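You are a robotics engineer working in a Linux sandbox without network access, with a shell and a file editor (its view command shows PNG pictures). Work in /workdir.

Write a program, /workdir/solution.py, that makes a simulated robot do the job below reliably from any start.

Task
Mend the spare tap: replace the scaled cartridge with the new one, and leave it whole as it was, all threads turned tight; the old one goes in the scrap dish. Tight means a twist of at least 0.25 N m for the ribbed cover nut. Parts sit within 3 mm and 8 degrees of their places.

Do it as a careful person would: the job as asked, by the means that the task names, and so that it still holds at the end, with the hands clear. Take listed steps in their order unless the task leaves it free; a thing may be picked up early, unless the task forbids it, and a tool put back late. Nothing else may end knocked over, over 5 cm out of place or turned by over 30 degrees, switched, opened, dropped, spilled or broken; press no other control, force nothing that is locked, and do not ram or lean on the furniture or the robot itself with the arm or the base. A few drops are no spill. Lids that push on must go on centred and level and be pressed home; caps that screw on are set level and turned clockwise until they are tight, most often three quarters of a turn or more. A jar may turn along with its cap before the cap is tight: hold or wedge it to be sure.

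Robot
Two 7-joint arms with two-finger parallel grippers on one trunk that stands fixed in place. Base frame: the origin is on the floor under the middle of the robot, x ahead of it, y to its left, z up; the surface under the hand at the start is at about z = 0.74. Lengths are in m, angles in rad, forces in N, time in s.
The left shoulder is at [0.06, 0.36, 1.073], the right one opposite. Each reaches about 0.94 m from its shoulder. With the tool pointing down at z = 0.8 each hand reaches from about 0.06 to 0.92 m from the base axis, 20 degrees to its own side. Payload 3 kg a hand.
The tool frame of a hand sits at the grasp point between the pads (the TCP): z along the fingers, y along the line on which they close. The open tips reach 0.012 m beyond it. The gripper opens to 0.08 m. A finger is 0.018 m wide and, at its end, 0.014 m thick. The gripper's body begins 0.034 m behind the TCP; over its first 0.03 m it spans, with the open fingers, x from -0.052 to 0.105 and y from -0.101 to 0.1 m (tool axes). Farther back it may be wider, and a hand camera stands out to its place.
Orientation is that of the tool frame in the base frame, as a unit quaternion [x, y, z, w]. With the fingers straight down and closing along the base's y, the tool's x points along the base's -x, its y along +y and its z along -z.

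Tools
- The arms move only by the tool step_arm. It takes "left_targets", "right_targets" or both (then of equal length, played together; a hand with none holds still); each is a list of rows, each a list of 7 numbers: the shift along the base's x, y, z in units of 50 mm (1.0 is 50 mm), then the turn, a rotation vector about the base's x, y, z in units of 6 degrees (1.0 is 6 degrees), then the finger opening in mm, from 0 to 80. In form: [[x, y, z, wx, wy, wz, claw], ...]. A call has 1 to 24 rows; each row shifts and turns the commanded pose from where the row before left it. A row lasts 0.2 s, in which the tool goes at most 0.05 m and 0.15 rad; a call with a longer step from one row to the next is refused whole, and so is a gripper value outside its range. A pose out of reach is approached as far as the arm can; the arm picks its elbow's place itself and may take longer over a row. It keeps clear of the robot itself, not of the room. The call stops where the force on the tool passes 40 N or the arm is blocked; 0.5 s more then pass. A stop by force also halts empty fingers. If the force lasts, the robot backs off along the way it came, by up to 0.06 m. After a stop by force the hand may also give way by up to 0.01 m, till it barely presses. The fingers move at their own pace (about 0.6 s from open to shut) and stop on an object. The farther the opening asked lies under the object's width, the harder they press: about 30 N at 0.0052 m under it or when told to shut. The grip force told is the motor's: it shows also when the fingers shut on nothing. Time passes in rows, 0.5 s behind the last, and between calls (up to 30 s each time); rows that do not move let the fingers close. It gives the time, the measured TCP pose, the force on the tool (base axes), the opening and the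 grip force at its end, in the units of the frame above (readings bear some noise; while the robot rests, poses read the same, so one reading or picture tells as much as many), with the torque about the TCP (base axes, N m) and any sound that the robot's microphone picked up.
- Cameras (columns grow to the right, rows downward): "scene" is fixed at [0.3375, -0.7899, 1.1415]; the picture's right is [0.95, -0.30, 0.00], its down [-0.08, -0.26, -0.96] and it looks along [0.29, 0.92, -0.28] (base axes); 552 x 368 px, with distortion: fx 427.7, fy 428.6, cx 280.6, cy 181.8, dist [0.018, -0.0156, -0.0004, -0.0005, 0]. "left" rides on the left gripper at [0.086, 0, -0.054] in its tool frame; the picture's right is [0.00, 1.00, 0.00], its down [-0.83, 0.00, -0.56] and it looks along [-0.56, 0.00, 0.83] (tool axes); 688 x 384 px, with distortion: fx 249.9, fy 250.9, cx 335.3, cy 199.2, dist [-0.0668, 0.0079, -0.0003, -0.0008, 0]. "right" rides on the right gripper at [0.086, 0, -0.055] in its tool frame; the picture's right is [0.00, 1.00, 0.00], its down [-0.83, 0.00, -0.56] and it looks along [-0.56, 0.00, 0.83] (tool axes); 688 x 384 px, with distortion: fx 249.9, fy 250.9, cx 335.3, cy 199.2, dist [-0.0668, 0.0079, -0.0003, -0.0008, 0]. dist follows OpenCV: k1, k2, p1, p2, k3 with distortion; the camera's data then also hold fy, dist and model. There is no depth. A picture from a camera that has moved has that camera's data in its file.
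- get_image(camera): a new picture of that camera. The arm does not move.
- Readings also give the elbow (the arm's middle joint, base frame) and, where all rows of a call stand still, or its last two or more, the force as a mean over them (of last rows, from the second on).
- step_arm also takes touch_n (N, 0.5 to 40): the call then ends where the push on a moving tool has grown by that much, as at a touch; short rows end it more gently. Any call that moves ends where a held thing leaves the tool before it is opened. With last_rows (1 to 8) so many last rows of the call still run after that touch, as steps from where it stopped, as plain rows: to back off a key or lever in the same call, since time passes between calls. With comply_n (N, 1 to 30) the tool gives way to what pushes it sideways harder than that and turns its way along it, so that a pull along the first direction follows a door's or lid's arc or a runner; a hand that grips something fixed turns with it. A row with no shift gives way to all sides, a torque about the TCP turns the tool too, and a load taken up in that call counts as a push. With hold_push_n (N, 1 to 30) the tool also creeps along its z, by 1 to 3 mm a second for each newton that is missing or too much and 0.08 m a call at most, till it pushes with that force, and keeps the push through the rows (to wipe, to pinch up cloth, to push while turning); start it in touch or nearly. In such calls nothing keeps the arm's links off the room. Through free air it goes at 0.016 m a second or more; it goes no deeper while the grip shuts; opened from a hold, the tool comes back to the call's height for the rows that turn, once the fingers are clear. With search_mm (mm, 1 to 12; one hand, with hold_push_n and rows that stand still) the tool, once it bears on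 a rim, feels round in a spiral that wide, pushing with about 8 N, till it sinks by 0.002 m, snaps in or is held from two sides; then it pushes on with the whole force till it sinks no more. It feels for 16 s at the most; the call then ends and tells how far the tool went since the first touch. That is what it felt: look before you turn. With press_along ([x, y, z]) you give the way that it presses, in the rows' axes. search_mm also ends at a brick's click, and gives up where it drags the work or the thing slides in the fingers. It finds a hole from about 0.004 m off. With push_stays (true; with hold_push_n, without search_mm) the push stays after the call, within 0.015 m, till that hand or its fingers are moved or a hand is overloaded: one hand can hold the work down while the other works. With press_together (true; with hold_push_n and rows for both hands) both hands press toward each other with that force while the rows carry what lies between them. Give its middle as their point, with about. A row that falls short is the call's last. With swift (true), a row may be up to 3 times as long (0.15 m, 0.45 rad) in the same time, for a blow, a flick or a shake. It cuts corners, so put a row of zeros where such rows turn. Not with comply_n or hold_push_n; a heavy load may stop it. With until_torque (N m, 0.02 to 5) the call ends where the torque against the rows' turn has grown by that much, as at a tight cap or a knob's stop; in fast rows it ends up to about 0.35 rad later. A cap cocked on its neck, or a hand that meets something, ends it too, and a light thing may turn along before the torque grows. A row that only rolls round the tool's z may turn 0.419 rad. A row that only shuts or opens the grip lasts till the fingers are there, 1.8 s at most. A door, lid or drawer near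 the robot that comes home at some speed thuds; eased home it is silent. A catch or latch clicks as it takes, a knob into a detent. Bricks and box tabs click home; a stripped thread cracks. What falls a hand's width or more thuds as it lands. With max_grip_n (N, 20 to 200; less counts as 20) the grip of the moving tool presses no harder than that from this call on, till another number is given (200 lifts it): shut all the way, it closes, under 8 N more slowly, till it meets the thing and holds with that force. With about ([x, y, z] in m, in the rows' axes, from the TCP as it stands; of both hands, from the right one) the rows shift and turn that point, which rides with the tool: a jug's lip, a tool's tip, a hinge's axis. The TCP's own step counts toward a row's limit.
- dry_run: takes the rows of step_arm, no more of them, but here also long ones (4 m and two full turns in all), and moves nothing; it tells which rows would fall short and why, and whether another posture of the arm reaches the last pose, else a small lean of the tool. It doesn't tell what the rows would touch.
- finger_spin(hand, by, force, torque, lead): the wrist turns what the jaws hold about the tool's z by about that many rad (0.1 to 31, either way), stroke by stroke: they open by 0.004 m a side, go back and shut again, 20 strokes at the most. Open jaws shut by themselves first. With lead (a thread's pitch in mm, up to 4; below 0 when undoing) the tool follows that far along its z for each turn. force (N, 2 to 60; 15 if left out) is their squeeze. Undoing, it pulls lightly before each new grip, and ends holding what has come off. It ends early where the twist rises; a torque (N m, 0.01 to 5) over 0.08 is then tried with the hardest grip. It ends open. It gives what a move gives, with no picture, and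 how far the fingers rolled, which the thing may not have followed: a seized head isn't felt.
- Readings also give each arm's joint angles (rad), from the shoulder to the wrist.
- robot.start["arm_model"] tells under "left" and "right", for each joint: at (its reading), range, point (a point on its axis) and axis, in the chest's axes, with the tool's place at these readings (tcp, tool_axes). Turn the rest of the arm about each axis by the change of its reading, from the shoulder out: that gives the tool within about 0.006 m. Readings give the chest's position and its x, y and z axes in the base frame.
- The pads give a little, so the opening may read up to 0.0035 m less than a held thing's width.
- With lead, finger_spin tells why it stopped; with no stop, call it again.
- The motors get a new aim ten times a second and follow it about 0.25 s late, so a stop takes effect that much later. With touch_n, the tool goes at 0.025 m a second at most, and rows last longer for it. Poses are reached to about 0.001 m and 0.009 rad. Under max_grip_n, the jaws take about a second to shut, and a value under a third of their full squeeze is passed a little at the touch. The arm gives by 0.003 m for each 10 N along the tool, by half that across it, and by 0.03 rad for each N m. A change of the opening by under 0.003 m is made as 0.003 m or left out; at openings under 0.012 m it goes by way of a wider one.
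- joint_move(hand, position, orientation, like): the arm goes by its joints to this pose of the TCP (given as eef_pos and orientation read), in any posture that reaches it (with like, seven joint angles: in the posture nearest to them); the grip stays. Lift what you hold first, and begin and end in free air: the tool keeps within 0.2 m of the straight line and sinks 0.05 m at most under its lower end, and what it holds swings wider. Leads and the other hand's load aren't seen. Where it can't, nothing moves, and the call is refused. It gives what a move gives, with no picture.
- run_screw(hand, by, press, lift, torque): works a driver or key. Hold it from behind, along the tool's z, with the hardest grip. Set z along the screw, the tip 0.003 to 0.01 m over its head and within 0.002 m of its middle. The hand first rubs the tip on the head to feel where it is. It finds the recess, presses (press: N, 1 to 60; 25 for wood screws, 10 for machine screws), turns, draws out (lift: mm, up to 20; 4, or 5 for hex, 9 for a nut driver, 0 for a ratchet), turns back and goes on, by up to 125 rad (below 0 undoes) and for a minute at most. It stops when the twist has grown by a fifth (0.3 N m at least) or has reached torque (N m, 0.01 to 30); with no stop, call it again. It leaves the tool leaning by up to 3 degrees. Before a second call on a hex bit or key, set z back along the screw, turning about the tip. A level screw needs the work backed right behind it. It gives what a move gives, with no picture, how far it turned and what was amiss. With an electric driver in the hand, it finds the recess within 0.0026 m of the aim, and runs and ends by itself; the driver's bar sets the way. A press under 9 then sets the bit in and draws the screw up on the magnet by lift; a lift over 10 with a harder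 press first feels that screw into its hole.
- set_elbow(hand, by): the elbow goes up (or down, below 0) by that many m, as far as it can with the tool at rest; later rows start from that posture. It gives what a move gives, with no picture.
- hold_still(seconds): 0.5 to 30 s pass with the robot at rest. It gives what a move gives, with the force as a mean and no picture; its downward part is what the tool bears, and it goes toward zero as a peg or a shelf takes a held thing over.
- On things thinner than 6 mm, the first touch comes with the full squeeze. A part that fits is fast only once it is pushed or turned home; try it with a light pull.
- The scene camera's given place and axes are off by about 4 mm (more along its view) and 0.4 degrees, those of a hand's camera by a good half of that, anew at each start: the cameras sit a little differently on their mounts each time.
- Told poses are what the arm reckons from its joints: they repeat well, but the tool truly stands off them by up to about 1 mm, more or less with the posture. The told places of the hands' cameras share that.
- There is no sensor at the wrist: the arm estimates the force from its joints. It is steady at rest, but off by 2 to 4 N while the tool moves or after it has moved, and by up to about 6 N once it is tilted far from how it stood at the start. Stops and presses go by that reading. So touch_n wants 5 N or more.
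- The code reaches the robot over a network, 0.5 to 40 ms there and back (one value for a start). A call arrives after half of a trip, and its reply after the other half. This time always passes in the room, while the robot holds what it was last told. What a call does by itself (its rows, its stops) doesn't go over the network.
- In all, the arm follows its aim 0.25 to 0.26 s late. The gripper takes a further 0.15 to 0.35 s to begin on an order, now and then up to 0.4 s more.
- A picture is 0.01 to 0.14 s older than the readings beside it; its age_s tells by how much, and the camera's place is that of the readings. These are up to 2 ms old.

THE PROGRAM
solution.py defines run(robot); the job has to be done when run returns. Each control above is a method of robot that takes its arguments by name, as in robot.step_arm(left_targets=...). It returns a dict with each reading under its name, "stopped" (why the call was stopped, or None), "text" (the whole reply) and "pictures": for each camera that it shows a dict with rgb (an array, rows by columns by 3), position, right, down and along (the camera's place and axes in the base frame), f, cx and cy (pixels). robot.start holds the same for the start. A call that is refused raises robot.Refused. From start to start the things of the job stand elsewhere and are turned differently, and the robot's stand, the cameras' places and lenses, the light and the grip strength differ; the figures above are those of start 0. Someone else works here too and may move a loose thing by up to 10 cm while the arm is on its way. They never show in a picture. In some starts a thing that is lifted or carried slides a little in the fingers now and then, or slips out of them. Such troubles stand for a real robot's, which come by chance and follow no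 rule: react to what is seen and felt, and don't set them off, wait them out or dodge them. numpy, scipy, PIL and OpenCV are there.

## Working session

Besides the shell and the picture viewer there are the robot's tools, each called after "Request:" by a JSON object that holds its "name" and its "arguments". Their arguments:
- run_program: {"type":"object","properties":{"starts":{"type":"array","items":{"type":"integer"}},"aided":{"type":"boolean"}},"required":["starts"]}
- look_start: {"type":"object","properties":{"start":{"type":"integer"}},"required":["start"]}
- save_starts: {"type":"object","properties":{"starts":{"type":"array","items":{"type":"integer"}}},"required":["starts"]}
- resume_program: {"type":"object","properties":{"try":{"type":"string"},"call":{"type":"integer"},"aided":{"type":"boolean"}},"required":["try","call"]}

Start 0 reads:
time_s: 0.0
left_eef_pos: [0.6098, 0.2385, 1.1031]
left_orientation: [0.0, 1.0, 0.0, 0.0]
left_ft_force: [0.0, 0.0, 0.0]
left_torque: [0.0, 0.0, 0.0]
left_opening: 0.08
left_grip_force: 0.0
left_joint angles: [0.133, 0.024, 0.086, 1.957, -0.002, 1.162, 0.218]
left_elbow: [0.1481, 0.3408, 1.387]
right_eef_pos: [0.5603, -0.2798, 1.1678]
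right_orientation: [0.0, 1.0, 0.0, 0.0]
right_ft_force: [0.0, 0.0, 0.0]
right_torque: [0.0, 0.0, 0.0]
right_opening: 0.08
right_grip_force: 0.0
right_joint angles: [0.094, -0.175, 0.059, 2.016, 0.01, 1.299, 0.15]
right_elbow: [0.0859, -0.353, 1.3982]
chest position: [0.0001, -0.0002, 1.0731]
chest axes: [[1.0, 0.0, 0.0], [0.0, 1.0, 0.0], [0.0, 0.0, 1.0]]
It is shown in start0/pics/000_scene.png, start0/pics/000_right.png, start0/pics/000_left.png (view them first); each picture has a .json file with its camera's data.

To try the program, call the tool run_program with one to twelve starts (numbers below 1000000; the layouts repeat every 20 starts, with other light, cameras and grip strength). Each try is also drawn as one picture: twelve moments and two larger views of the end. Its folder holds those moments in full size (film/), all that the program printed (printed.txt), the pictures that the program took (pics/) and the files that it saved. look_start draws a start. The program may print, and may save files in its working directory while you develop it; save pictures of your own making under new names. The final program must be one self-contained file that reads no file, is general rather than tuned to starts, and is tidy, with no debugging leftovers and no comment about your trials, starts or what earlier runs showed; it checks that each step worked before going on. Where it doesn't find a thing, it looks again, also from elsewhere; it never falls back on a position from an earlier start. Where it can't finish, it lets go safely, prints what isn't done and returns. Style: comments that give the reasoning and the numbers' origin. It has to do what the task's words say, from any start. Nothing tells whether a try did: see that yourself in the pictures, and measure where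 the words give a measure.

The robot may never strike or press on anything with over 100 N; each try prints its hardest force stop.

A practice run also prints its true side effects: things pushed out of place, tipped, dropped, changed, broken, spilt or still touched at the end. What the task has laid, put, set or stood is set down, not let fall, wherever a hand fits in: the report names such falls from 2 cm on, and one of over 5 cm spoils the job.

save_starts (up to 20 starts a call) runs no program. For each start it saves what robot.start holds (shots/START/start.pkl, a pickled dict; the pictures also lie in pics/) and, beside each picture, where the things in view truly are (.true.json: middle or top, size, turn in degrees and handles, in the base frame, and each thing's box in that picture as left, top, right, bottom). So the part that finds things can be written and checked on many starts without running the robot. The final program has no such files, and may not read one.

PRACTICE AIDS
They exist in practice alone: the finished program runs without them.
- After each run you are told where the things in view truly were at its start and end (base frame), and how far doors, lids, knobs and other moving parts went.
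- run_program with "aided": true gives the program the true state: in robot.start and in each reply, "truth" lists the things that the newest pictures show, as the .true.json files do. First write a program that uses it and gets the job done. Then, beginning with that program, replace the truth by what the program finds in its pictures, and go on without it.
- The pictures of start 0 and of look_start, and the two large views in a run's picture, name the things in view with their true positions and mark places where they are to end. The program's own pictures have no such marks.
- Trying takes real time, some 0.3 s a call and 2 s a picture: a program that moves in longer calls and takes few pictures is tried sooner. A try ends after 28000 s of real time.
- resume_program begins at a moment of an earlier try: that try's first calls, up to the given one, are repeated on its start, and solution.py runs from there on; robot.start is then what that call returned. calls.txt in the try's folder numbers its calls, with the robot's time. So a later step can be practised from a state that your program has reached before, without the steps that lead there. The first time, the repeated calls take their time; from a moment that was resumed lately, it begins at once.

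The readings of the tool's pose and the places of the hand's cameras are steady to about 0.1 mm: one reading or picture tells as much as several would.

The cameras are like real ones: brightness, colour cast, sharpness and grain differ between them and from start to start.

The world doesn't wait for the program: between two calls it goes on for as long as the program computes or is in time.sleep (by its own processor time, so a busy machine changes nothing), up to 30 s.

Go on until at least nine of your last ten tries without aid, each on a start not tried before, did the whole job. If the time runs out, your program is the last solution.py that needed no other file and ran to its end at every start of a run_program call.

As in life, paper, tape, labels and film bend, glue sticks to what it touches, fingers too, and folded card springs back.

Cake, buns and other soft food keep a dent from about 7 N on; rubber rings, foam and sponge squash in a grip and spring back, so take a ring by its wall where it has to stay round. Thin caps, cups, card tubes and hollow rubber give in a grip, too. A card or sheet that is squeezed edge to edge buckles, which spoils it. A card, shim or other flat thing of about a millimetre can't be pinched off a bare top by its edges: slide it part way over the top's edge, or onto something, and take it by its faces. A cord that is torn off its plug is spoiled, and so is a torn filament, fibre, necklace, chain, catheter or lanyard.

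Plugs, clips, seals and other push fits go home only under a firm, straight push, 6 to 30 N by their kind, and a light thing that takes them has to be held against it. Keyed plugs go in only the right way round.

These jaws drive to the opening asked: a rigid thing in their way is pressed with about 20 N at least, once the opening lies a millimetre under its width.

```bash
cd /workdir; ls -laR . | head -50; cat start0/pics/*.json; nproc; python3 -c "import cv2, scipy, numpy; print(cv2.__version__, scipy.__version__, numpy.__version__)"
```

```text
.:
total 16
drwxr-xr-x  4 agent agent 4096 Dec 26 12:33 .
drwxr-xr-x 22 root  root  4096 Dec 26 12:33 ..
drwxr-xr-x  2 agent agent 4096 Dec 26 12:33 pics
drwxr-xr-x  3 agent agent 4096 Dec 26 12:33 start0

./pics:
total 8
drwxr-xr-x 2 agent agent 4096 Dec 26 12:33 .
drwxr-xr-x 4 agent agent 4096 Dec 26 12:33 ..

./start0:
total 12
drwxr-xr-x 3 agent agent 4096 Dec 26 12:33 .
drwxr-xr-x 4 agent agent 4096 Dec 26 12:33 ..
drwxr-xr-x 2 agent agent 4096 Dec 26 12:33 pics

./start0/pics:
total 1028
drwxr-xr-x 2 agent agent   4096 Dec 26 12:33 .
drwxr-xr-x 3 agent agent   4096 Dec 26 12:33 ..
-rw-r--r-- 1 agent agent    274 Jan  1  1970 000_left.json
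-rw-r--r-- 1 agent agent 403024 Jan  1  1970 000_left.png
-rw-r--r-- 1 agent agent    274 Jan  1  1970 000_right.json
-rw-r--r-- 1 agent agent 362633 Jan  1  1970 000_right.png
-rw-r--r-- 1 agent agent    277 Jan  1  1970 000_scene.json
-rw-r--r-- 1 agent agent 258718 Jan  1  1970 000_scene.png
{"position": [0.525, 0.2388, 1.158], "right": [-0.0014, 1.0, -0.0002], "down": [0.8273, 0.0013, 0.5618], "along": [0.5618, 0.0006, -0.8273], "f": 249.9, "cx": 335.3, "cy": 199.2, "fy": 250.9, "dist": [-0.0668, 0.0079, -0.0003, -0.0008, 0], "model": "radial", "age_s": 0.027}{"position": [0.474, -0.279, 1.2216], "right": [-0.0023, 1.0, -0.0002], "down": [0.8271, 0.0021, 0.5621], "along": [0.5621, 0.0011, -0.8271], "f": 249.9, "cx": 335.3, "cy": 199.2, "fy": 250.9, "dist": [-0.0668, 0.0079, -0.0003, -0.0008, 0], "model": "radial", "age_s": 0.05}{"position": [0.3375, -0.7899, 1.1415], "right": [0.9544, -0.2986, 0.0], "down": [-0.0824, -0.2632, -0.9612], "along": [0.287, 0.9174, -0.2758], "f": 427.7, "cx": 280.6, "cy": 181.8, "fy": 428.6, "dist": [0.018, -0.0156, -0.0004, -0.0005, 0], "model": "radial", "age_s": 0.027}2
4.12.0 1.16.1 2.3.5
```

View /workdir/start0/pics/000_scene.png

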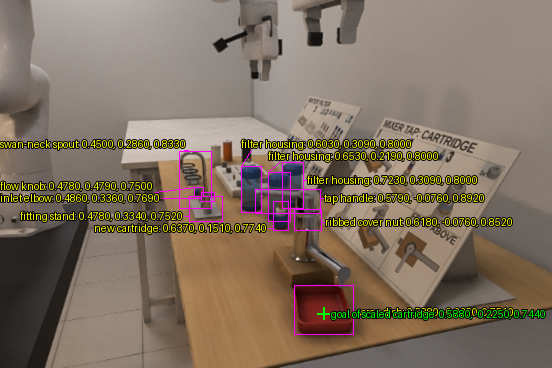

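View /workdir/start0/pics/000_right.png

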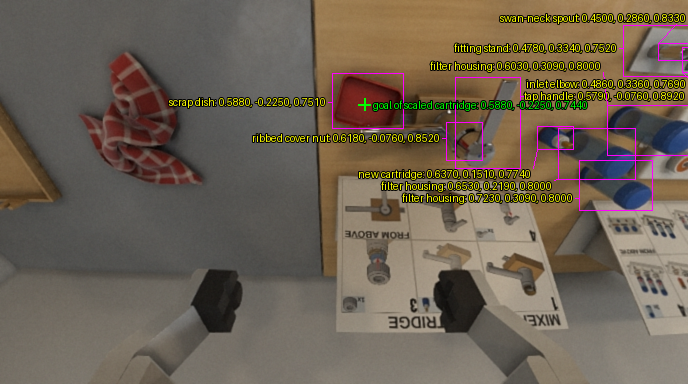

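View /workdir/start0/pics/000_left.png

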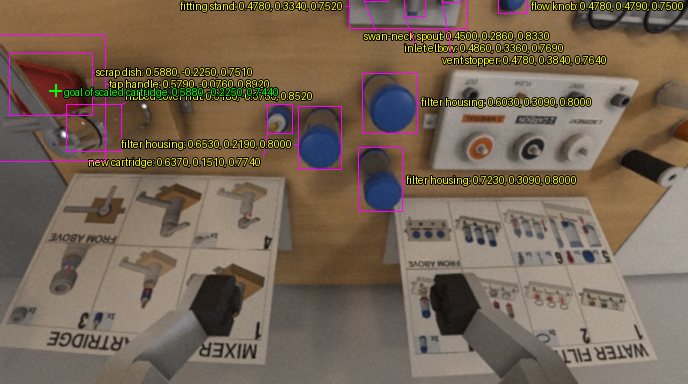

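Request:
{"name": "save_starts", "arguments": {"starts": [0,1,2,3,4,5,6,7,8,9,10,11,12,13,14,15,16,17,18,19]}}

```text
shots/0: start.pkl, pics/000_scene.true.json, pics/000_right.true.json, pics/000_left.true.json
shots/1: start.pkl, pics/000_scene.true.json, pics/000_right.true.json, pics/000_left.true.json
shots/2: start.pkl, pics/000_scene.true.json, pics/000_right.true.json, pics/000_left.true.json
shots/3: start.pkl, pics/000_scene.true.json, pics/000_right.true.json, pics/000_left.true.json
shots/4: start.pkl, pics/000_scene.true.json, pics/000_right.true.json, pics/000_left.true.json
shots/5: start.pkl, pics/000_scene.true.json, pics/000_right.true.json, pics/000_left.true.json
shots/6: start.pkl, pics/000_scene.true.json, pics/000_right.true.json, pics/000_left.true.json
shots/7: start.pkl, pics/000_scene.true.json, pics/000_right.true.json, pics/000_left.true.json
shots/8: start.pkl, pics/000_scene.true.json, pics/000_right.true.json, pics/000_left.true.json
shots/9: start.pkl, pics/000_scene.true.json, pics/000_right.true.json, pics/000_left.true.json
shots/10: start.pkl, pics/000_scene.true.json, pics/000_right.true.json, pics/000_left.true.json
shots/11: start.pkl, pics/000_scene.true.json, pics/000_right.true.json, pics/000_left.true.json
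shots/12: start.pkl, pics/000_scene.true.json, pics/000_right.true.json, pics/000_left.true.json
shots/13: start.pkl, pics/000_scene.true.json, pics/000_right.true.json, pics/000_left.true.json
shots/14: start.pkl, pics/000_scene.true.json, pics/000_right.true.json, pics/000_left.true.json
shots/15: start.pkl, pics/000_scene.true.json, pics/000_right.true.json, pics/000_left.true.json
shots/16: start.pkl, pics/000_scene.true.json, pics/000_right.true.json, pics/000_left.true.json
shots/17: start.pkl, pics/000_scene.true.json, pics/000_right.true.json, pics/000_left.true.json
shots/18: start.pkl, pics/000_scene.true.json, pics/000_right.true.json, pics/000_left.true.json
shots/19: start.pkl, pics/000_scene.true.json, pics/000_right.true.json, pics/000_left.true.json
```

```bash
cd /workdir; ls -R shots/0; cat shots/0/pics/000_right.true.json; echo; python3 -c "
import pickle
d=pickle.load(open('shots/0/start.pkl','rb'))
for k,v in d.items():
    if k=='pictures':
        for c,p in v.items(): print(c,{a:(b if a!='rgb' else b.shape) for a,b in p.items()})
    else: print(k,':',v)
"
```

```text
shots/0:
pics
start.pkl

shots/0/pics:
000_left.json
000_left.png
000_left.true.json
000_right.json
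000_right.png
000_right.true.json
000_scene.json
000_scene.png
000_scene.true.json
{"time_s": 0.0, "things": [{"name": "new cartridge", "centre": [0.637, 0.151, 0.774], "size": [0.035, 0.038, 0.069], "yaw": -74.0, "tilt": 0, "foot_top_z": [0.74, 0.809], "box": [537, 126, 573, 149]}, {"name": "ribbed cover nut", "centre": [0.618, -0.076, 0.852], "size": [0.051, 0.051, 0.029], "yaw": -90.0, "tilt": 0, "foot_top_z": [0.837, 0.866], "box": [446, 122, 482, 160]}, {"name": "tap handle", "centre": [0.579, -0.076, 0.892], "size": [0.044, 0.123, 0.046], "yaw": -90.0, "tilt": 0, "foot_top_z": [0.869, 0.915], "box": [455, 77, 520, 168]}, {"name": "scrap dish", "top": [0.588, -0.225, 0.744], "size": [0.1, 0.076], "yaw": 74.0}, {"name": "filter housing", "centre": [0.653, 0.219, 0.8], "size": [0.055, 0.055, 0.12], "yaw": 90.0, "tilt": 0, "foot_top_z": [0.74, 0.86], "box": [558, 128, 635, 179]}, {"name": "filter housing", "centre": [0.603, 0.309, 0.8], "size": [0.055, 0.055, 0.12], "yaw": 90.0, "tilt": 0, "foot_top_z": [0.74, 0.86], "box": [607, 105, 698, 155]}, {"name": "swan-neck spout", "centre": [0.45, 0.286, 0.833], "size": [0.019, 0.07, 0.171], "yaw": -90.0, "tilt": 2, "foot_top_z": [0.746, 0.919], "box": [658, 43, 695, 60]}, {"name": "filter housing", "centre": [0.723, 0.309, 0.8], "size": [0.055, 0.055, 0.12], "yaw": 90.0, "tilt": 0, "foot_top_z": [0.74, 0.86], "box": [579, 160, 652, 210]}, {"name": "inlet elbow", "centre": [0.486, 0.336, 0.769], "size": [0.018, 0.034, 0.042], "yaw": -90.0, "tilt": 1, "foot_top_z": [0.748, 0.79], "box": [682, 47, 695, 72]}, {"name": "vent stopper", "centre": [0.478, 0.384, 0.764], "size": [0.016, 0.016, 0.032], "yaw": -90.0, "tilt": 0, "foot_top_z": [0.748, 0.78]}, {"name": "fitting stand", "centre": [0.478, 0.334, 0.752], "size": [0.15, 0.07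, 0.024], "yaw": -90.0, "tilt": 0, "foot_top_z": [0.74, 0.764], "box": [623, 25, 695, 76]}, {"name": "scrap dish", "centre": [0.588, -0.225, 0.751], "size": [0.11, 0.085, 0.022], "yaw": -106.0, "tilt": 0, "foot_top_z": [0.74, 0.762], "box": [332, 73, 403, 128]}, {"name": "flow knob", "centre": [0.478, 0.479, 0.75], "size": [0.027, 0.027, 0.02], "yaw": 90.0, "tilt": 0, "foot_top_z": [0.74, 0.759]}]}
stopped : None
text : time_s: 0.0
left_eef_pos: [0.6098, 0.2385, 1.1031]
left_orientation: [0.0, 1.0, 0.0, 0.0]
left_ft_force: [0.0, 0.0, 0.0]
left_torque: [0.0, 0.0, 0.0]
left_opening: 0.08
left_grip_force: 0.0
left_joint angles: [0.133, 0.024, 0.086, 1.957, -0.002, 1.162, 0.218]
left_elbow: [0.1481, 0.3408, 1.387]
right_eef_pos: [0.5603, -0.2798, 1.1678]
right_orientation: [0.0, 1.0, 0.0, 0.0]
right_ft_force: [0.0, 0.0, 0.0]
right_torque: [0.0, 0.0, 0.0]
right_opening: 0.08
right_grip_force: 0.0
right_joint angles: [0.094, -0.175, 0.059, 2.016, 0.01, 1.299, 0.15]
right_elbow: [0.0859, -0.353, 1.3982]
chest position: [0.0001, -0.0002, 1.0731]
chest axes: [[1.0, 0.0, 0.0], [0.0, 1.0, 0.0], [0.0, 0.0, 1.0]]
time_s : 0.0
left_eef_pos : [0.6098, 0.2385, 1.1031]
left_orientation : [0.0, 1.0, 0.0, 0.0]
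left_ft_force : [0.0, 0.0, 0.0]
left_torque : [0.0, 0.0, 0.0]
left_opening : 0.08
left_grip_force : 0.0
left_joint angles : [0.133, 0.024, 0.086, 1.957, -0.002, 1.162, 0.218]
left_elbow : [0.1481, 0.3408, 1.387]
right_eef_pos : [0.5603, -0.2798, 1.1678]
right_orientation : [0.0, 1.0, 0.0, 0.0]
right_ft_force : [0.0, 0.0, 0.0]
right_torque : [0.0, 0.0, 0.0]
right_opening : 0.08
right_grip_force : 0.0
right_joint angles : [0.094, -0.175, 0.059, 2.016, 0.01, 1.299, 0.15]
right_elbow : [0.0859, -0.353, 1.3982]
chest position : [0.0001, -0.0002, 1.0731]
chest axes : [[1.0, 0.0, 0.0], [0.0, 1.0, 0.0], [0.0, 0.0, 1.0]]
scene {'position': array([ 0.3375, -0.7899,  1.1415]), 'right': array([ 0.9544, -0.2986,  0.    ]), 'down': array([-0.0824, -0.2632, -0.9612]), 'along': array([ 0.287 ,  0.9174, -0.2758]), 'f': 427.7, 'cx': 280.6, 'cy': 181.8, 'fy': 428.6, 'dist': array([ 0.018 , -0.0156, -0.0004, -0.0005,  0.    ]), 'model': 'radial', 'age_s': 0.027, 'rgb': (368, 552, 3)}
right {'position': array([ 0.474 , -0.279 ,  1.2216]), 'right': array([-2.3e-03,  1.0e+00, -2.0e-04]), 'down': array([0.8271, 0.0021, 0.5621]), 'along': array([ 0.5621,  0.0011, -0.8271]), 'f': 249.9, 'cx': 335.3, 'cy': 199.2, 'fy': 250.9, 'dist': array([-0.0668,  0.0079, -0.0003, -0.0008,  0.    ]), 'model': 'radial', 'age_s': 0.05, 'rgb': (384, 688, 3)}
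left {'position': array([0.525 , 0.2388, 1.158 ]), 'right': array([-1.4e-03,  1.0e+00, -2.0e-04]), 'down': array([0.8273, 0.0013, 0.5618]), 'along': array([ 5.618e-01,  6.000e-04, -8.273e-01]), 'f': 249.9, 'cx': 335.3, 'cy': 199.2, 'fy': 250.9, 'dist': array([-0.0668,  0.0079, -0.0003, -0.0008,  0.    ]), 'model': 'radial', 'age_s': 0.027, 'rgb': (384, 688, 3)}
arm_model : {'left': {'at': [0.13299, 0.02391, 0.085, 1.95582, -0.00209, 1.16221, 0.21817], 'range': [[-2.86234, 2.86234], [-1.72788, 1.72788], [-2.86234, 2.86234], [0.10472, 3.03687], [-2.86234, 2.86234], [-0.57596, 3.12414], [-3.64774, 2.07694]], 'point': [[0.06, 0.36, 0.0], [0.06, 0.36, 0.0], [0.0675, 0.359, 0.3159], [0.148, 0.3412, 0.3139], [0.524, 0.2577, 0.237], [0.524, 0.2577, 0.237], [0.6099, 0.2386, 0.13]], 'axis': [[0.0, 0.0, -1.0], [0.1327, 0.9912, 0.0], [-0.0237, 0.0032, -0.9997], [0.2162, 0.9763, -0.002], [-0.8957, 0.1992, 0.3976], [0.2171, 0.9762, -0.0001], [0.0002, 0.0, 1.0]], 'slides': [False, False, False, False, False, False, False], 'tcp': [0.6099, 0.2386, 0.03], 'tool_axes': [[-1.0, 0.0007, 0.0002], [0.0007, 1.0, 0.0], [-0.0002, 0.0, -1.0]]}, 'right': {'at': [0.09355, -0.17383, 0.06004, 2.01586, 0.01065, 1.2994, 0.1494], 'range': [[-2.86234, 2.86234], [-1.72788, 1.72788], [-2.86234, 2.86234], [0.10472, 3.03687], [-2.86234, 2.86234], [-0.57596, 3.12414], [-3.64774, 2.07694]], 'point': [[0.06, -0.36, 0.0], [0.06, -0.36, 0.0], [0.0056, -0.3651, 0.3112], [0.0859, -0.3526, 0.3255], [0.4734, -0.2932, 0.302], [0.4734, -0.2932, 0.302], [0.5604, -0.2801, 0.1949]], 'axis': [[0.0, 0.0, 1.0], [-0.0934, 0.9956, 0.0], [-0.1722, -0.0161, 0.9849], [-0.1521, 0.9883, -0.0104], [0.9526, 0.1438, -0.2682], [-0.1493, 0.9888, -0.0001], [-0.0001, -0.0001, -1.0]], 'slides': [False, False, False, False, False, False, False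], 'tcp': [0.5604, -0.2801, 0.0949], 'tool_axes': [[-1.0, -0.0005, 0.0001], [-0.0005, 1.0, -0.0001], [-0.0001, -0.0001, -1.0]]}}
```

```bash
cd /workdir; python3 -c "
import json,glob
for s in range(20):
    th={}
    for c in ['scene','left','right']:
        j=json.load(open(f'shots/{s}/pics/000_{c}.true.json'))
        l=j if isinstance(j,list) else j.get('things',j)
        for t in l:
            th[t['name']]=t
    print(s)
    for n,t in th.items():
        if any(w in n for w in ['tap','cartridge','nut','scrap']): print('   ',{k:v for k,v in t.items() if k!='box'})
"
```

```text
0
    {'name': 'new cartridge', 'centre': [0.637, 0.151, 0.774], 'size': [0.035, 0.038, 0.069], 'yaw': -74.0, 'tilt': 0, 'foot_top_z': [0.74, 0.809]}
    {'name': 'ribbed cover nut', 'centre': [0.618, -0.076, 0.852], 'size': [0.051, 0.051, 0.029], 'yaw': -90.0, 'tilt': 0, 'foot_top_z': [0.837, 0.866]}
    {'name': 'tap handle', 'centre': [0.579, -0.076, 0.892], 'size': [0.044, 0.123, 0.046], 'yaw': -90.0, 'tilt': 0, 'foot_top_z': [0.869, 0.915]}
    {'name': 'scrap dish', 'centre': [0.588, -0.225, 0.751], 'size': [0.11, 0.085, 0.022], 'yaw': -106.0, 'tilt': 0, 'foot_top_z': [0.74, 0.762]}
1
    {'name': 'new cartridge', 'centre': [0.566, 0.173, 0.774], 'size': [0.035, 0.038, 0.069], 'yaw': -93.0, 'tilt': 0, 'foot_top_z': [0.74, 0.809]}
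    {'name': 'ribbed cover nut', 'centre': [0.468, 0.074, 0.852], 'size': [0.051, 0.051, 0.029], 'yaw': -90.0, 'tilt': 0, 'foot_top_z': [0.837, 0.866]}
    {'name': 'tap handle', 'centre': [0.429, 0.074, 0.892], 'size': [0.044, 0.123, 0.046], 'yaw': -90.0, 'tilt': 0, 'foot_top_z': [0.869, 0.915]}
    {'name': 'scrap dish', 'top': [0.324, 0.173, 0.744], 'size': [0.1, 0.076], 'yaw': 143.0}
2
    {'name': 'new cartridge', 'centre': [0.286, 0.085, 0.774], 'size': [0.035, 0.038, 0.069], 'yaw': -57.0, 'tilt': 0, 'foot_top_z': [0.74, 0.809]}
    {'name': 'ribbed cover nut', 'centre': [0.468, 0.074, 0.852], 'size': [0.051, 0.051, 0.029], 'yaw': -90.0, 'tilt': 0, 'foot_top_z': [0.837, 0.866]}
    {'name': 'tap handle', 'centre': [0.429, 0.074, 0.892], 'size': [0.044, 0.123, 0.046], 'yaw': -90.0, 'tilt': 0, 'foot_top_z': [0.869, 0.915]}
    {'name': 'scrap dish', 'top': [0.374, -0.054, 0.744], 'size': [0.1, 0.076], 'yaw': 109.0}
3
    {'name': 'new cartridge', 'centre': [0.383, 0.121, 0.774], 'size': [0.035, 0.038, 0.069], 'yaw': 32.0, 'tilt': 0, 'foot_top_z': [0.74, 0.809]}
    {'name': 'ribbed cover nut', 'centre': [0.468, -0.076, 0.852], 'size': [0.051, 0.051, 0.029], 'yaw': -90.0, 'tilt': 0, 'foot_top_z': [0.837, 0.866]}
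    {'name': 'tap handle', 'centre': [0.429, -0.076, 0.892], 'size': [0.044, 0.123, 0.046], 'yaw': -90.0, 'tilt': 0, 'foot_top_z': [0.869, 0.915]}
    {'name': 'scrap dish', 'centre': [0.343, -0.226, 0.751], 'size': [0.11, 0.085, 0.022], 'yaw': -79.0, 'tilt': 0, 'foot_top_z': [0.74, 0.762]}
4
    {'name': 'new cartridge', 'centre': [0.61, -0.088, 0.774], 'size': [0.035, 0.038, 0.069], 'yaw': 40.0, 'tilt': 0, 'foot_top_z': [0.74, 0.809]}
    {'name': 'ribbed cover nut', 'centre': [0.468, -0.026, 0.852], 'size': [0.051, 0.051, 0.029], 'yaw': -90.0, 'tilt': 0, 'foot_top_z': [0.837, 0.866]}
    {'name': 'tap handle', 'centre': [0.429, -0.026, 0.892], 'size': [0.044, 0.123, 0.046], 'yaw': -90.0, 'tilt': 0, 'foot_top_z': [0.869, 0.915]}
    {'name': 'scrap dish', 'top': [0.339, -0.123, 0.744], 'size': [0.1, 0.076], 'yaw': -102.0}
5
    {'name': 'new cartridge', 'centre': [0.569, 0.125, 0.774], 'size': [0.035, 0.038, 0.069], 'yaw': 126.0, 'tilt': 0, 'foot_top_z': [0.74, 0.809]}
    {'name': 'ribbed cover nut', 'centre': [0.518, -0.026, 0.852], 'size': [0.051, 0.051, 0.029], 'yaw': -90.0, 'tilt': 0, 'foot_top_z': [0.837, 0.866]}
    {'name': 'tap handle', 'centre': [0.479, -0.026, 0.892], 'size': [0.044, 0.123, 0.046], 'yaw': -90.0, 'tilt': 0, 'foot_top_z': [0.869, 0.915]}
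    {'name': 'scrap dish', 'centre': [0.44, -0.17, 0.751], 'size': [0.11, 0.085, 0.022], 'yaw': -85.0, 'tilt': 0, 'foot_top_z': [0.74, 0.762]}
6
    {'name': 'new cartridge', 'centre': [0.578, 0.025, 0.774], 'size': [0.035, 0.038, 0.069], 'yaw': 161.0, 'tilt': 0, 'foot_top_z': [0.74, 0.809]}
    {'name': 'ribbed cover nut', 'centre': [0.468, 0.074, 0.852], 'size': [0.051, 0.051, 0.029], 'yaw': -90.0, 'tilt': 0, 'foot_top_z': [0.837, 0.866]}
    {'name': 'tap handle', 'centre': [0.429, 0.074, 0.892], 'size': [0.044, 0.123, 0.046], 'yaw': -90.0, 'tilt': 0, 'foot_top_z': [0.869, 0.915]}
    {'name': 'scrap dish', 'top': [0.385, -0.072, 0.744], 'size': [0.1, 0.076], 'yaw': 94.0}
7
    {'name': 'new cartridge', 'centre': [0.381, 0.079, 0.774], 'size': [0.035, 0.038, 0.069], 'yaw': -109.0, 'tilt': 0, 'foot_top_z': [0.74, 0.809]}
    {'name': 'ribbed cover nut', 'centre': [0.468, -0.126, 0.852], 'size': [0.051, 0.051, 0.029], 'yaw': -90.0, 'tilt': 0, 'foot_top_z': [0.837, 0.866]}
    {'name': 'tap handle', 'centre': [0.429, -0.126, 0.892], 'size': [0.044, 0.123, 0.046], 'yaw': -90.0, 'tilt': 0, 'foot_top_z': [0.869, 0.915]}
    {'name': 'scrap dish', 'centre': [0.417, -0.269, 0.751], 'size': [0.11, 0.085, 0.022], 'yaw': -117.0, 'tilt': 0, 'foot_top_z': [0.74, 0.762]}
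8
    {'name': 'new cartridge', 'centre': [0.306, 0.135, 0.774], 'size': [0.035, 0.038, 0.069], 'yaw': -70.0, 'tilt': 0, 'foot_top_z': [0.74, 0.809]}
    {'name': 'ribbed cover nut', 'centre': [0.468, 0.024, 0.852], 'size': [0.051, 0.051, 0.029], 'yaw': -90.0, 'tilt': 0, 'foot_top_z': [0.837, 0.866]}
    {'name': 'tap handle', 'centre': [0.429, 0.024, 0.892], 'size': [0.044, 0.123, 0.046], 'yaw': -90.0, 'tilt': 0, 'foot_top_z': [0.869, 0.915]}
    {'name': 'scrap dish', 'top': [0.321, -0.018, 0.744], 'size': [0.1, 0.076], 'yaw': 74.0}
9
    {'name': 'new cartridge', 'centre': [0.328, 0.042, 0.774], 'size': [0.035, 0.038, 0.069], 'yaw': 45.0, 'tilt': 0, 'foot_top_z': [0.74, 0.809]}
    {'name': 'ribbed cover nut', 'centre': [0.468, 0.074, 0.852], 'size': [0.051, 0.051, 0.029], 'yaw': -90.0, 'tilt': 0, 'foot_top_z': [0.837, 0.866]}
    {'name': 'tap handle', 'centre': [0.429, 0.074, 0.892], 'size': [0.044, 0.123, 0.046], 'yaw': -90.0, 'tilt': 0, 'foot_top_z': [0.869, 0.915]}
    {'name': 'scrap dish', 'top': [0.374, -0.077, 0.744], 'size': [0.1, 0.076], 'yaw': 106.0}
10
    {'name': 'new cartridge', 'centre': [0.381, 0.062, 0.774], 'size': [0.035, 0.038, 0.069], 'yaw': -88.0, 'tilt': 0, 'foot_top_z': [0.74, 0.809]}
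    {'name': 'ribbed cover nut', 'centre': [0.518, 0.024, 0.852], 'size': [0.051, 0.051, 0.029], 'yaw': -90.0, 'tilt': 0, 'foot_top_z': [0.837, 0.866]}
    {'name': 'tap handle', 'centre': [0.479, 0.024, 0.892], 'size': [0.044, 0.123, 0.046], 'yaw': -90.0, 'tilt': 0, 'foot_top_z': [0.869, 0.915]}
    {'name': 'scrap dish', 'centre': [0.467, -0.12, 0.751], 'size': [0.11, 0.085, 0.022], 'yaw': -107.0, 'tilt': 0, 'foot_top_z': [0.74, 0.762]}
11
    {'name': 'new cartridge', 'centre': [0.661, 0.044, 0.774], 'size': [0.035, 0.038, 0.069], 'yaw': -160.0, 'tilt': 0, 'foot_top_z': [0.74, 0.809]}
    {'name': 'ribbed cover nut', 'centre': [0.618, 0.124, 0.852], 'size': [0.051, 0.051, 0.029], 'yaw': -90.0, 'tilt': 0, 'foot_top_z': [0.837, 0.866]}
    {'name': 'tap handle', 'centre': [0.579, 0.124, 0.892], 'size': [0.044, 0.123, 0.046], 'yaw': -90.0, 'tilt': 0, 'foot_top_z': [0.869, 0.915]}
    {'name': 'scrap dish', 'centre': [0.519, 0.021, 0.751], 'size': [0.11, 0.085, 0.022], 'yaw': -125.0, 'tilt': 0, 'foot_top_z': [0.74, 0.762]}
12
    {'name': 'new cartridge', 'centre': [0.576, 0.117, 0.774], 'size': [0.035, 0.038, 0.069], 'yaw': 125.0, 'tilt': 0, 'foot_top_z': [0.74, 0.809]}
    {'name': 'ribbed cover nut', 'centre': [0.518, -0.076, 0.852], 'size': [0.051, 0.051, 0.029], 'yaw': -90.0, 'tilt': 0, 'foot_top_z': [0.837, 0.866]}
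    {'name': 'tap handle', 'centre': [0.479, -0.076, 0.892], 'size': [0.044, 0.123, 0.046], 'yaw': -90.0, 'tilt': 0, 'foot_top_z': [0.869, 0.915]}
    {'name': 'scrap dish', 'centre': [0.418, 0.053, 0.751], 'size': [0.11, 0.085, 0.022], 'yaw': 89.0, 'tilt': 0, 'foot_top_z': [0.74, 0.762]}
13
    {'name': 'new cartridge', 'centre': [0.535, 0.206, 0.774], 'size': [0.035, 0.038, 0.069], 'yaw': 178.0, 'tilt': 0, 'foot_top_z': [0.74, 0.809]}
    {'name': 'ribbed cover nut', 'centre': [0.468, 0.024, 0.852], 'size': [0.051, 0.051, 0.029], 'yaw': -90.0, 'tilt': 0, 'foot_top_z': [0.837, 0.866]}
    {'name': 'tap handle', 'centre': [0.429, 0.024, 0.892], 'size': [0.044, 0.123, 0.046], 'yaw': -90.0, 'tilt': 0, 'foot_top_z': [0.869, 0.915]}
    {'name': 'scrap dish', 'centre': [0.391, -0.122, 0.751], 'size': [0.11, 0.085, 0.022], 'yaw': -124.0, 'tilt': 0, 'foot_top_z': [0.74, 0.762]}
14
    {'name': 'new cartridge', 'centre': [0.334, -0.126, 0.774], 'size': [0.035, 0.038, 0.069], 'yaw': 129.0, 'tilt': 0, 'foot_top_z': [0.74, 0.809]}
    {'name': 'ribbed cover nut', 'centre': [0.518, -0.126, 0.852], 'size': [0.051, 0.051, 0.029], 'yaw': -90.0, 'tilt': 0, 'foot_top_z': [0.837, 0.866]}
    {'name': 'tap handle', 'centre': [0.479, -0.126, 0.892], 'size': [0.044, 0.123, 0.046], 'yaw': -90.0, 'tilt': 0, 'foot_top_z': [0.869, 0.915]}
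    {'name': 'scrap dish', 'centre': [0.398, -0.237, 0.751], 'size': [0.11, 0.085, 0.022], 'yaw': -79.0, 'tilt': 0, 'foot_top_z': [0.74, 0.762]}
15
    {'name': 'new cartridge', 'centre': [0.536, 0.085, 0.774], 'size': [0.035, 0.038, 0.069], 'yaw': 143.0, 'tilt': 0, 'foot_top_z': [0.74, 0.809]}
    {'name': 'ribbed cover nut', 'centre': [0.518, -0.076, 0.852], 'size': [0.051, 0.051, 0.029], 'yaw': -90.0, 'tilt': 0, 'foot_top_z': [0.837, 0.866]}
    {'name': 'tap handle', 'centre': [0.479, -0.076, 0.892], 'size': [0.044, 0.123, 0.046], 'yaw': -90.0, 'tilt': 0, 'foot_top_z': [0.869, 0.915]}
    {'name': 'scrap dish', 'centre': [0.397, -0.054, 0.751], 'size': [0.11, 0.085, 0.022], 'yaw': -167.0, 'tilt': 0, 'foot_top_z': [0.74, 0.762]}
16
    {'name': 'new cartridge', 'centre': [0.365, 0.194, 0.774], 'size': [0.035, 0.038, 0.069], 'yaw': 21.0, 'tilt': 0, 'foot_top_z': [0.74, 0.809]}
    {'name': 'ribbed cover nut', 'centre': [0.468, 0.024, 0.852], 'size': [0.051, 0.051, 0.029], 'yaw': -90.0, 'tilt': 0, 'foot_top_z': [0.837, 0.866]}
    {'name': 'tap handle', 'centre': [0.429, 0.024, 0.892], 'size': [0.044, 0.123, 0.046], 'yaw': -90.0, 'tilt': 0, 'foot_top_z': [0.869, 0.915]}
    {'name': 'scrap dish', 'centre': [0.351, -0.071, 0.751], 'size': [0.11, 0.085, 0.022], 'yaw': -76.0, 'tilt': 0, 'foot_top_z': [0.74, 0.762]}
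17
    {'name': 'new cartridge', 'centre': [0.375, -0.062, 0.774], 'size': [0.035, 0.038, 0.069], 'yaw': -156.0, 'tilt': 0, 'foot_top_z': [0.74, 0.809]}
    {'name': 'ribbed cover nut', 'centre': [0.468, -0.126, 0.852], 'size': [0.051, 0.051, 0.029], 'yaw': -90.0, 'tilt': 0, 'foot_top_z': [0.837, 0.866]}
    {'name': 'tap handle', 'centre': [0.429, -0.126, 0.892], 'size': [0.044, 0.123, 0.046], 'yaw': -90.0, 'tilt': 0, 'foot_top_z': [0.869, 0.915]}
    {'name': 'scrap dish', 'top': [0.354, -0.221, 0.744], 'size': [0.1, 0.076], 'yaw': 102.0}
18
    {'name': 'new cartridge', 'centre': [0.523, 0.207, 0.774], 'size': [0.035, 0.038, 0.069], 'yaw': 128.0, 'tilt': 0, 'foot_top_z': [0.74, 0.809]}
    {'name': 'ribbed cover nut', 'centre': [0.568, 0.024, 0.852], 'size': [0.051, 0.051, 0.029], 'yaw': -90.0, 'tilt': 0, 'foot_top_z': [0.837, 0.866]}
    {'name': 'tap handle', 'centre': [0.529, 0.024, 0.892], 'size': [0.044, 0.123, 0.046], 'yaw': -90.0, 'tilt': 0, 'foot_top_z': [0.869, 0.915]}
    {'name': 'scrap dish', 'top': [0.411, -0.111, 0.744], 'size': [0.1, 0.076], 'yaw': 103.0}
19
    {'name': 'new cartridge', 'centre': [0.592, -0.02, 0.774], 'size': [0.035, 0.038, 0.069], 'yaw': -127.0, 'tilt': 0, 'foot_top_z': [0.74, 0.809]}
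    {'name': 'ribbed cover nut', 'centre': [0.468, 0.024, 0.852], 'size': [0.051, 0.051, 0.029], 'yaw': -90.0, 'tilt': 0, 'foot_top_z': [0.837, 0.866]}
    {'name': 'tap handle', 'centre': [0.429, 0.024, 0.892], 'size': [0.044, 0.123, 0.046], 'yaw': -90.0, 'tilt': 0, 'foot_top_z': [0.869, 0.915]}
    {'name': 'scrap dish', 'top': [0.335, -0.074, 0.744], 'size': [0.1, 0.076], 'yaw': 125.0}
```

```bash
cd /workdir; mkdir -p v; python3 -c "
import cv2,numpy as np
for c in ['scene','left','right']:
  for k in range(0,20,10):
    ims=[]
    for s in range(k,k+10):
        im=cv2.imread(f'shots/{s}/pics/000_{c}.png'); cv2.putText(im,str(s),(10,30),0,1,(0,255,0),2); ims.append(im)
    ims+= [np.zeros_like(ims[0])]*2
    cv2.imwrite(f'v/m_{c}_{k}.png',np.vstack([np.hstack(ims[i*3:i*3+3]) for i in range(4)]))
im=cv2.imread('shots/0/pics/000_right.png')[170:340,330:575]
im=cv2.rotate(im,cv2.ROTATE_180)
cv2.imwrite('v/card.png',cv2.resize(im,None,fx=5,fy=5,interpolation=cv2.INTER_CUBIC))
"
```

```text
(no output)
```

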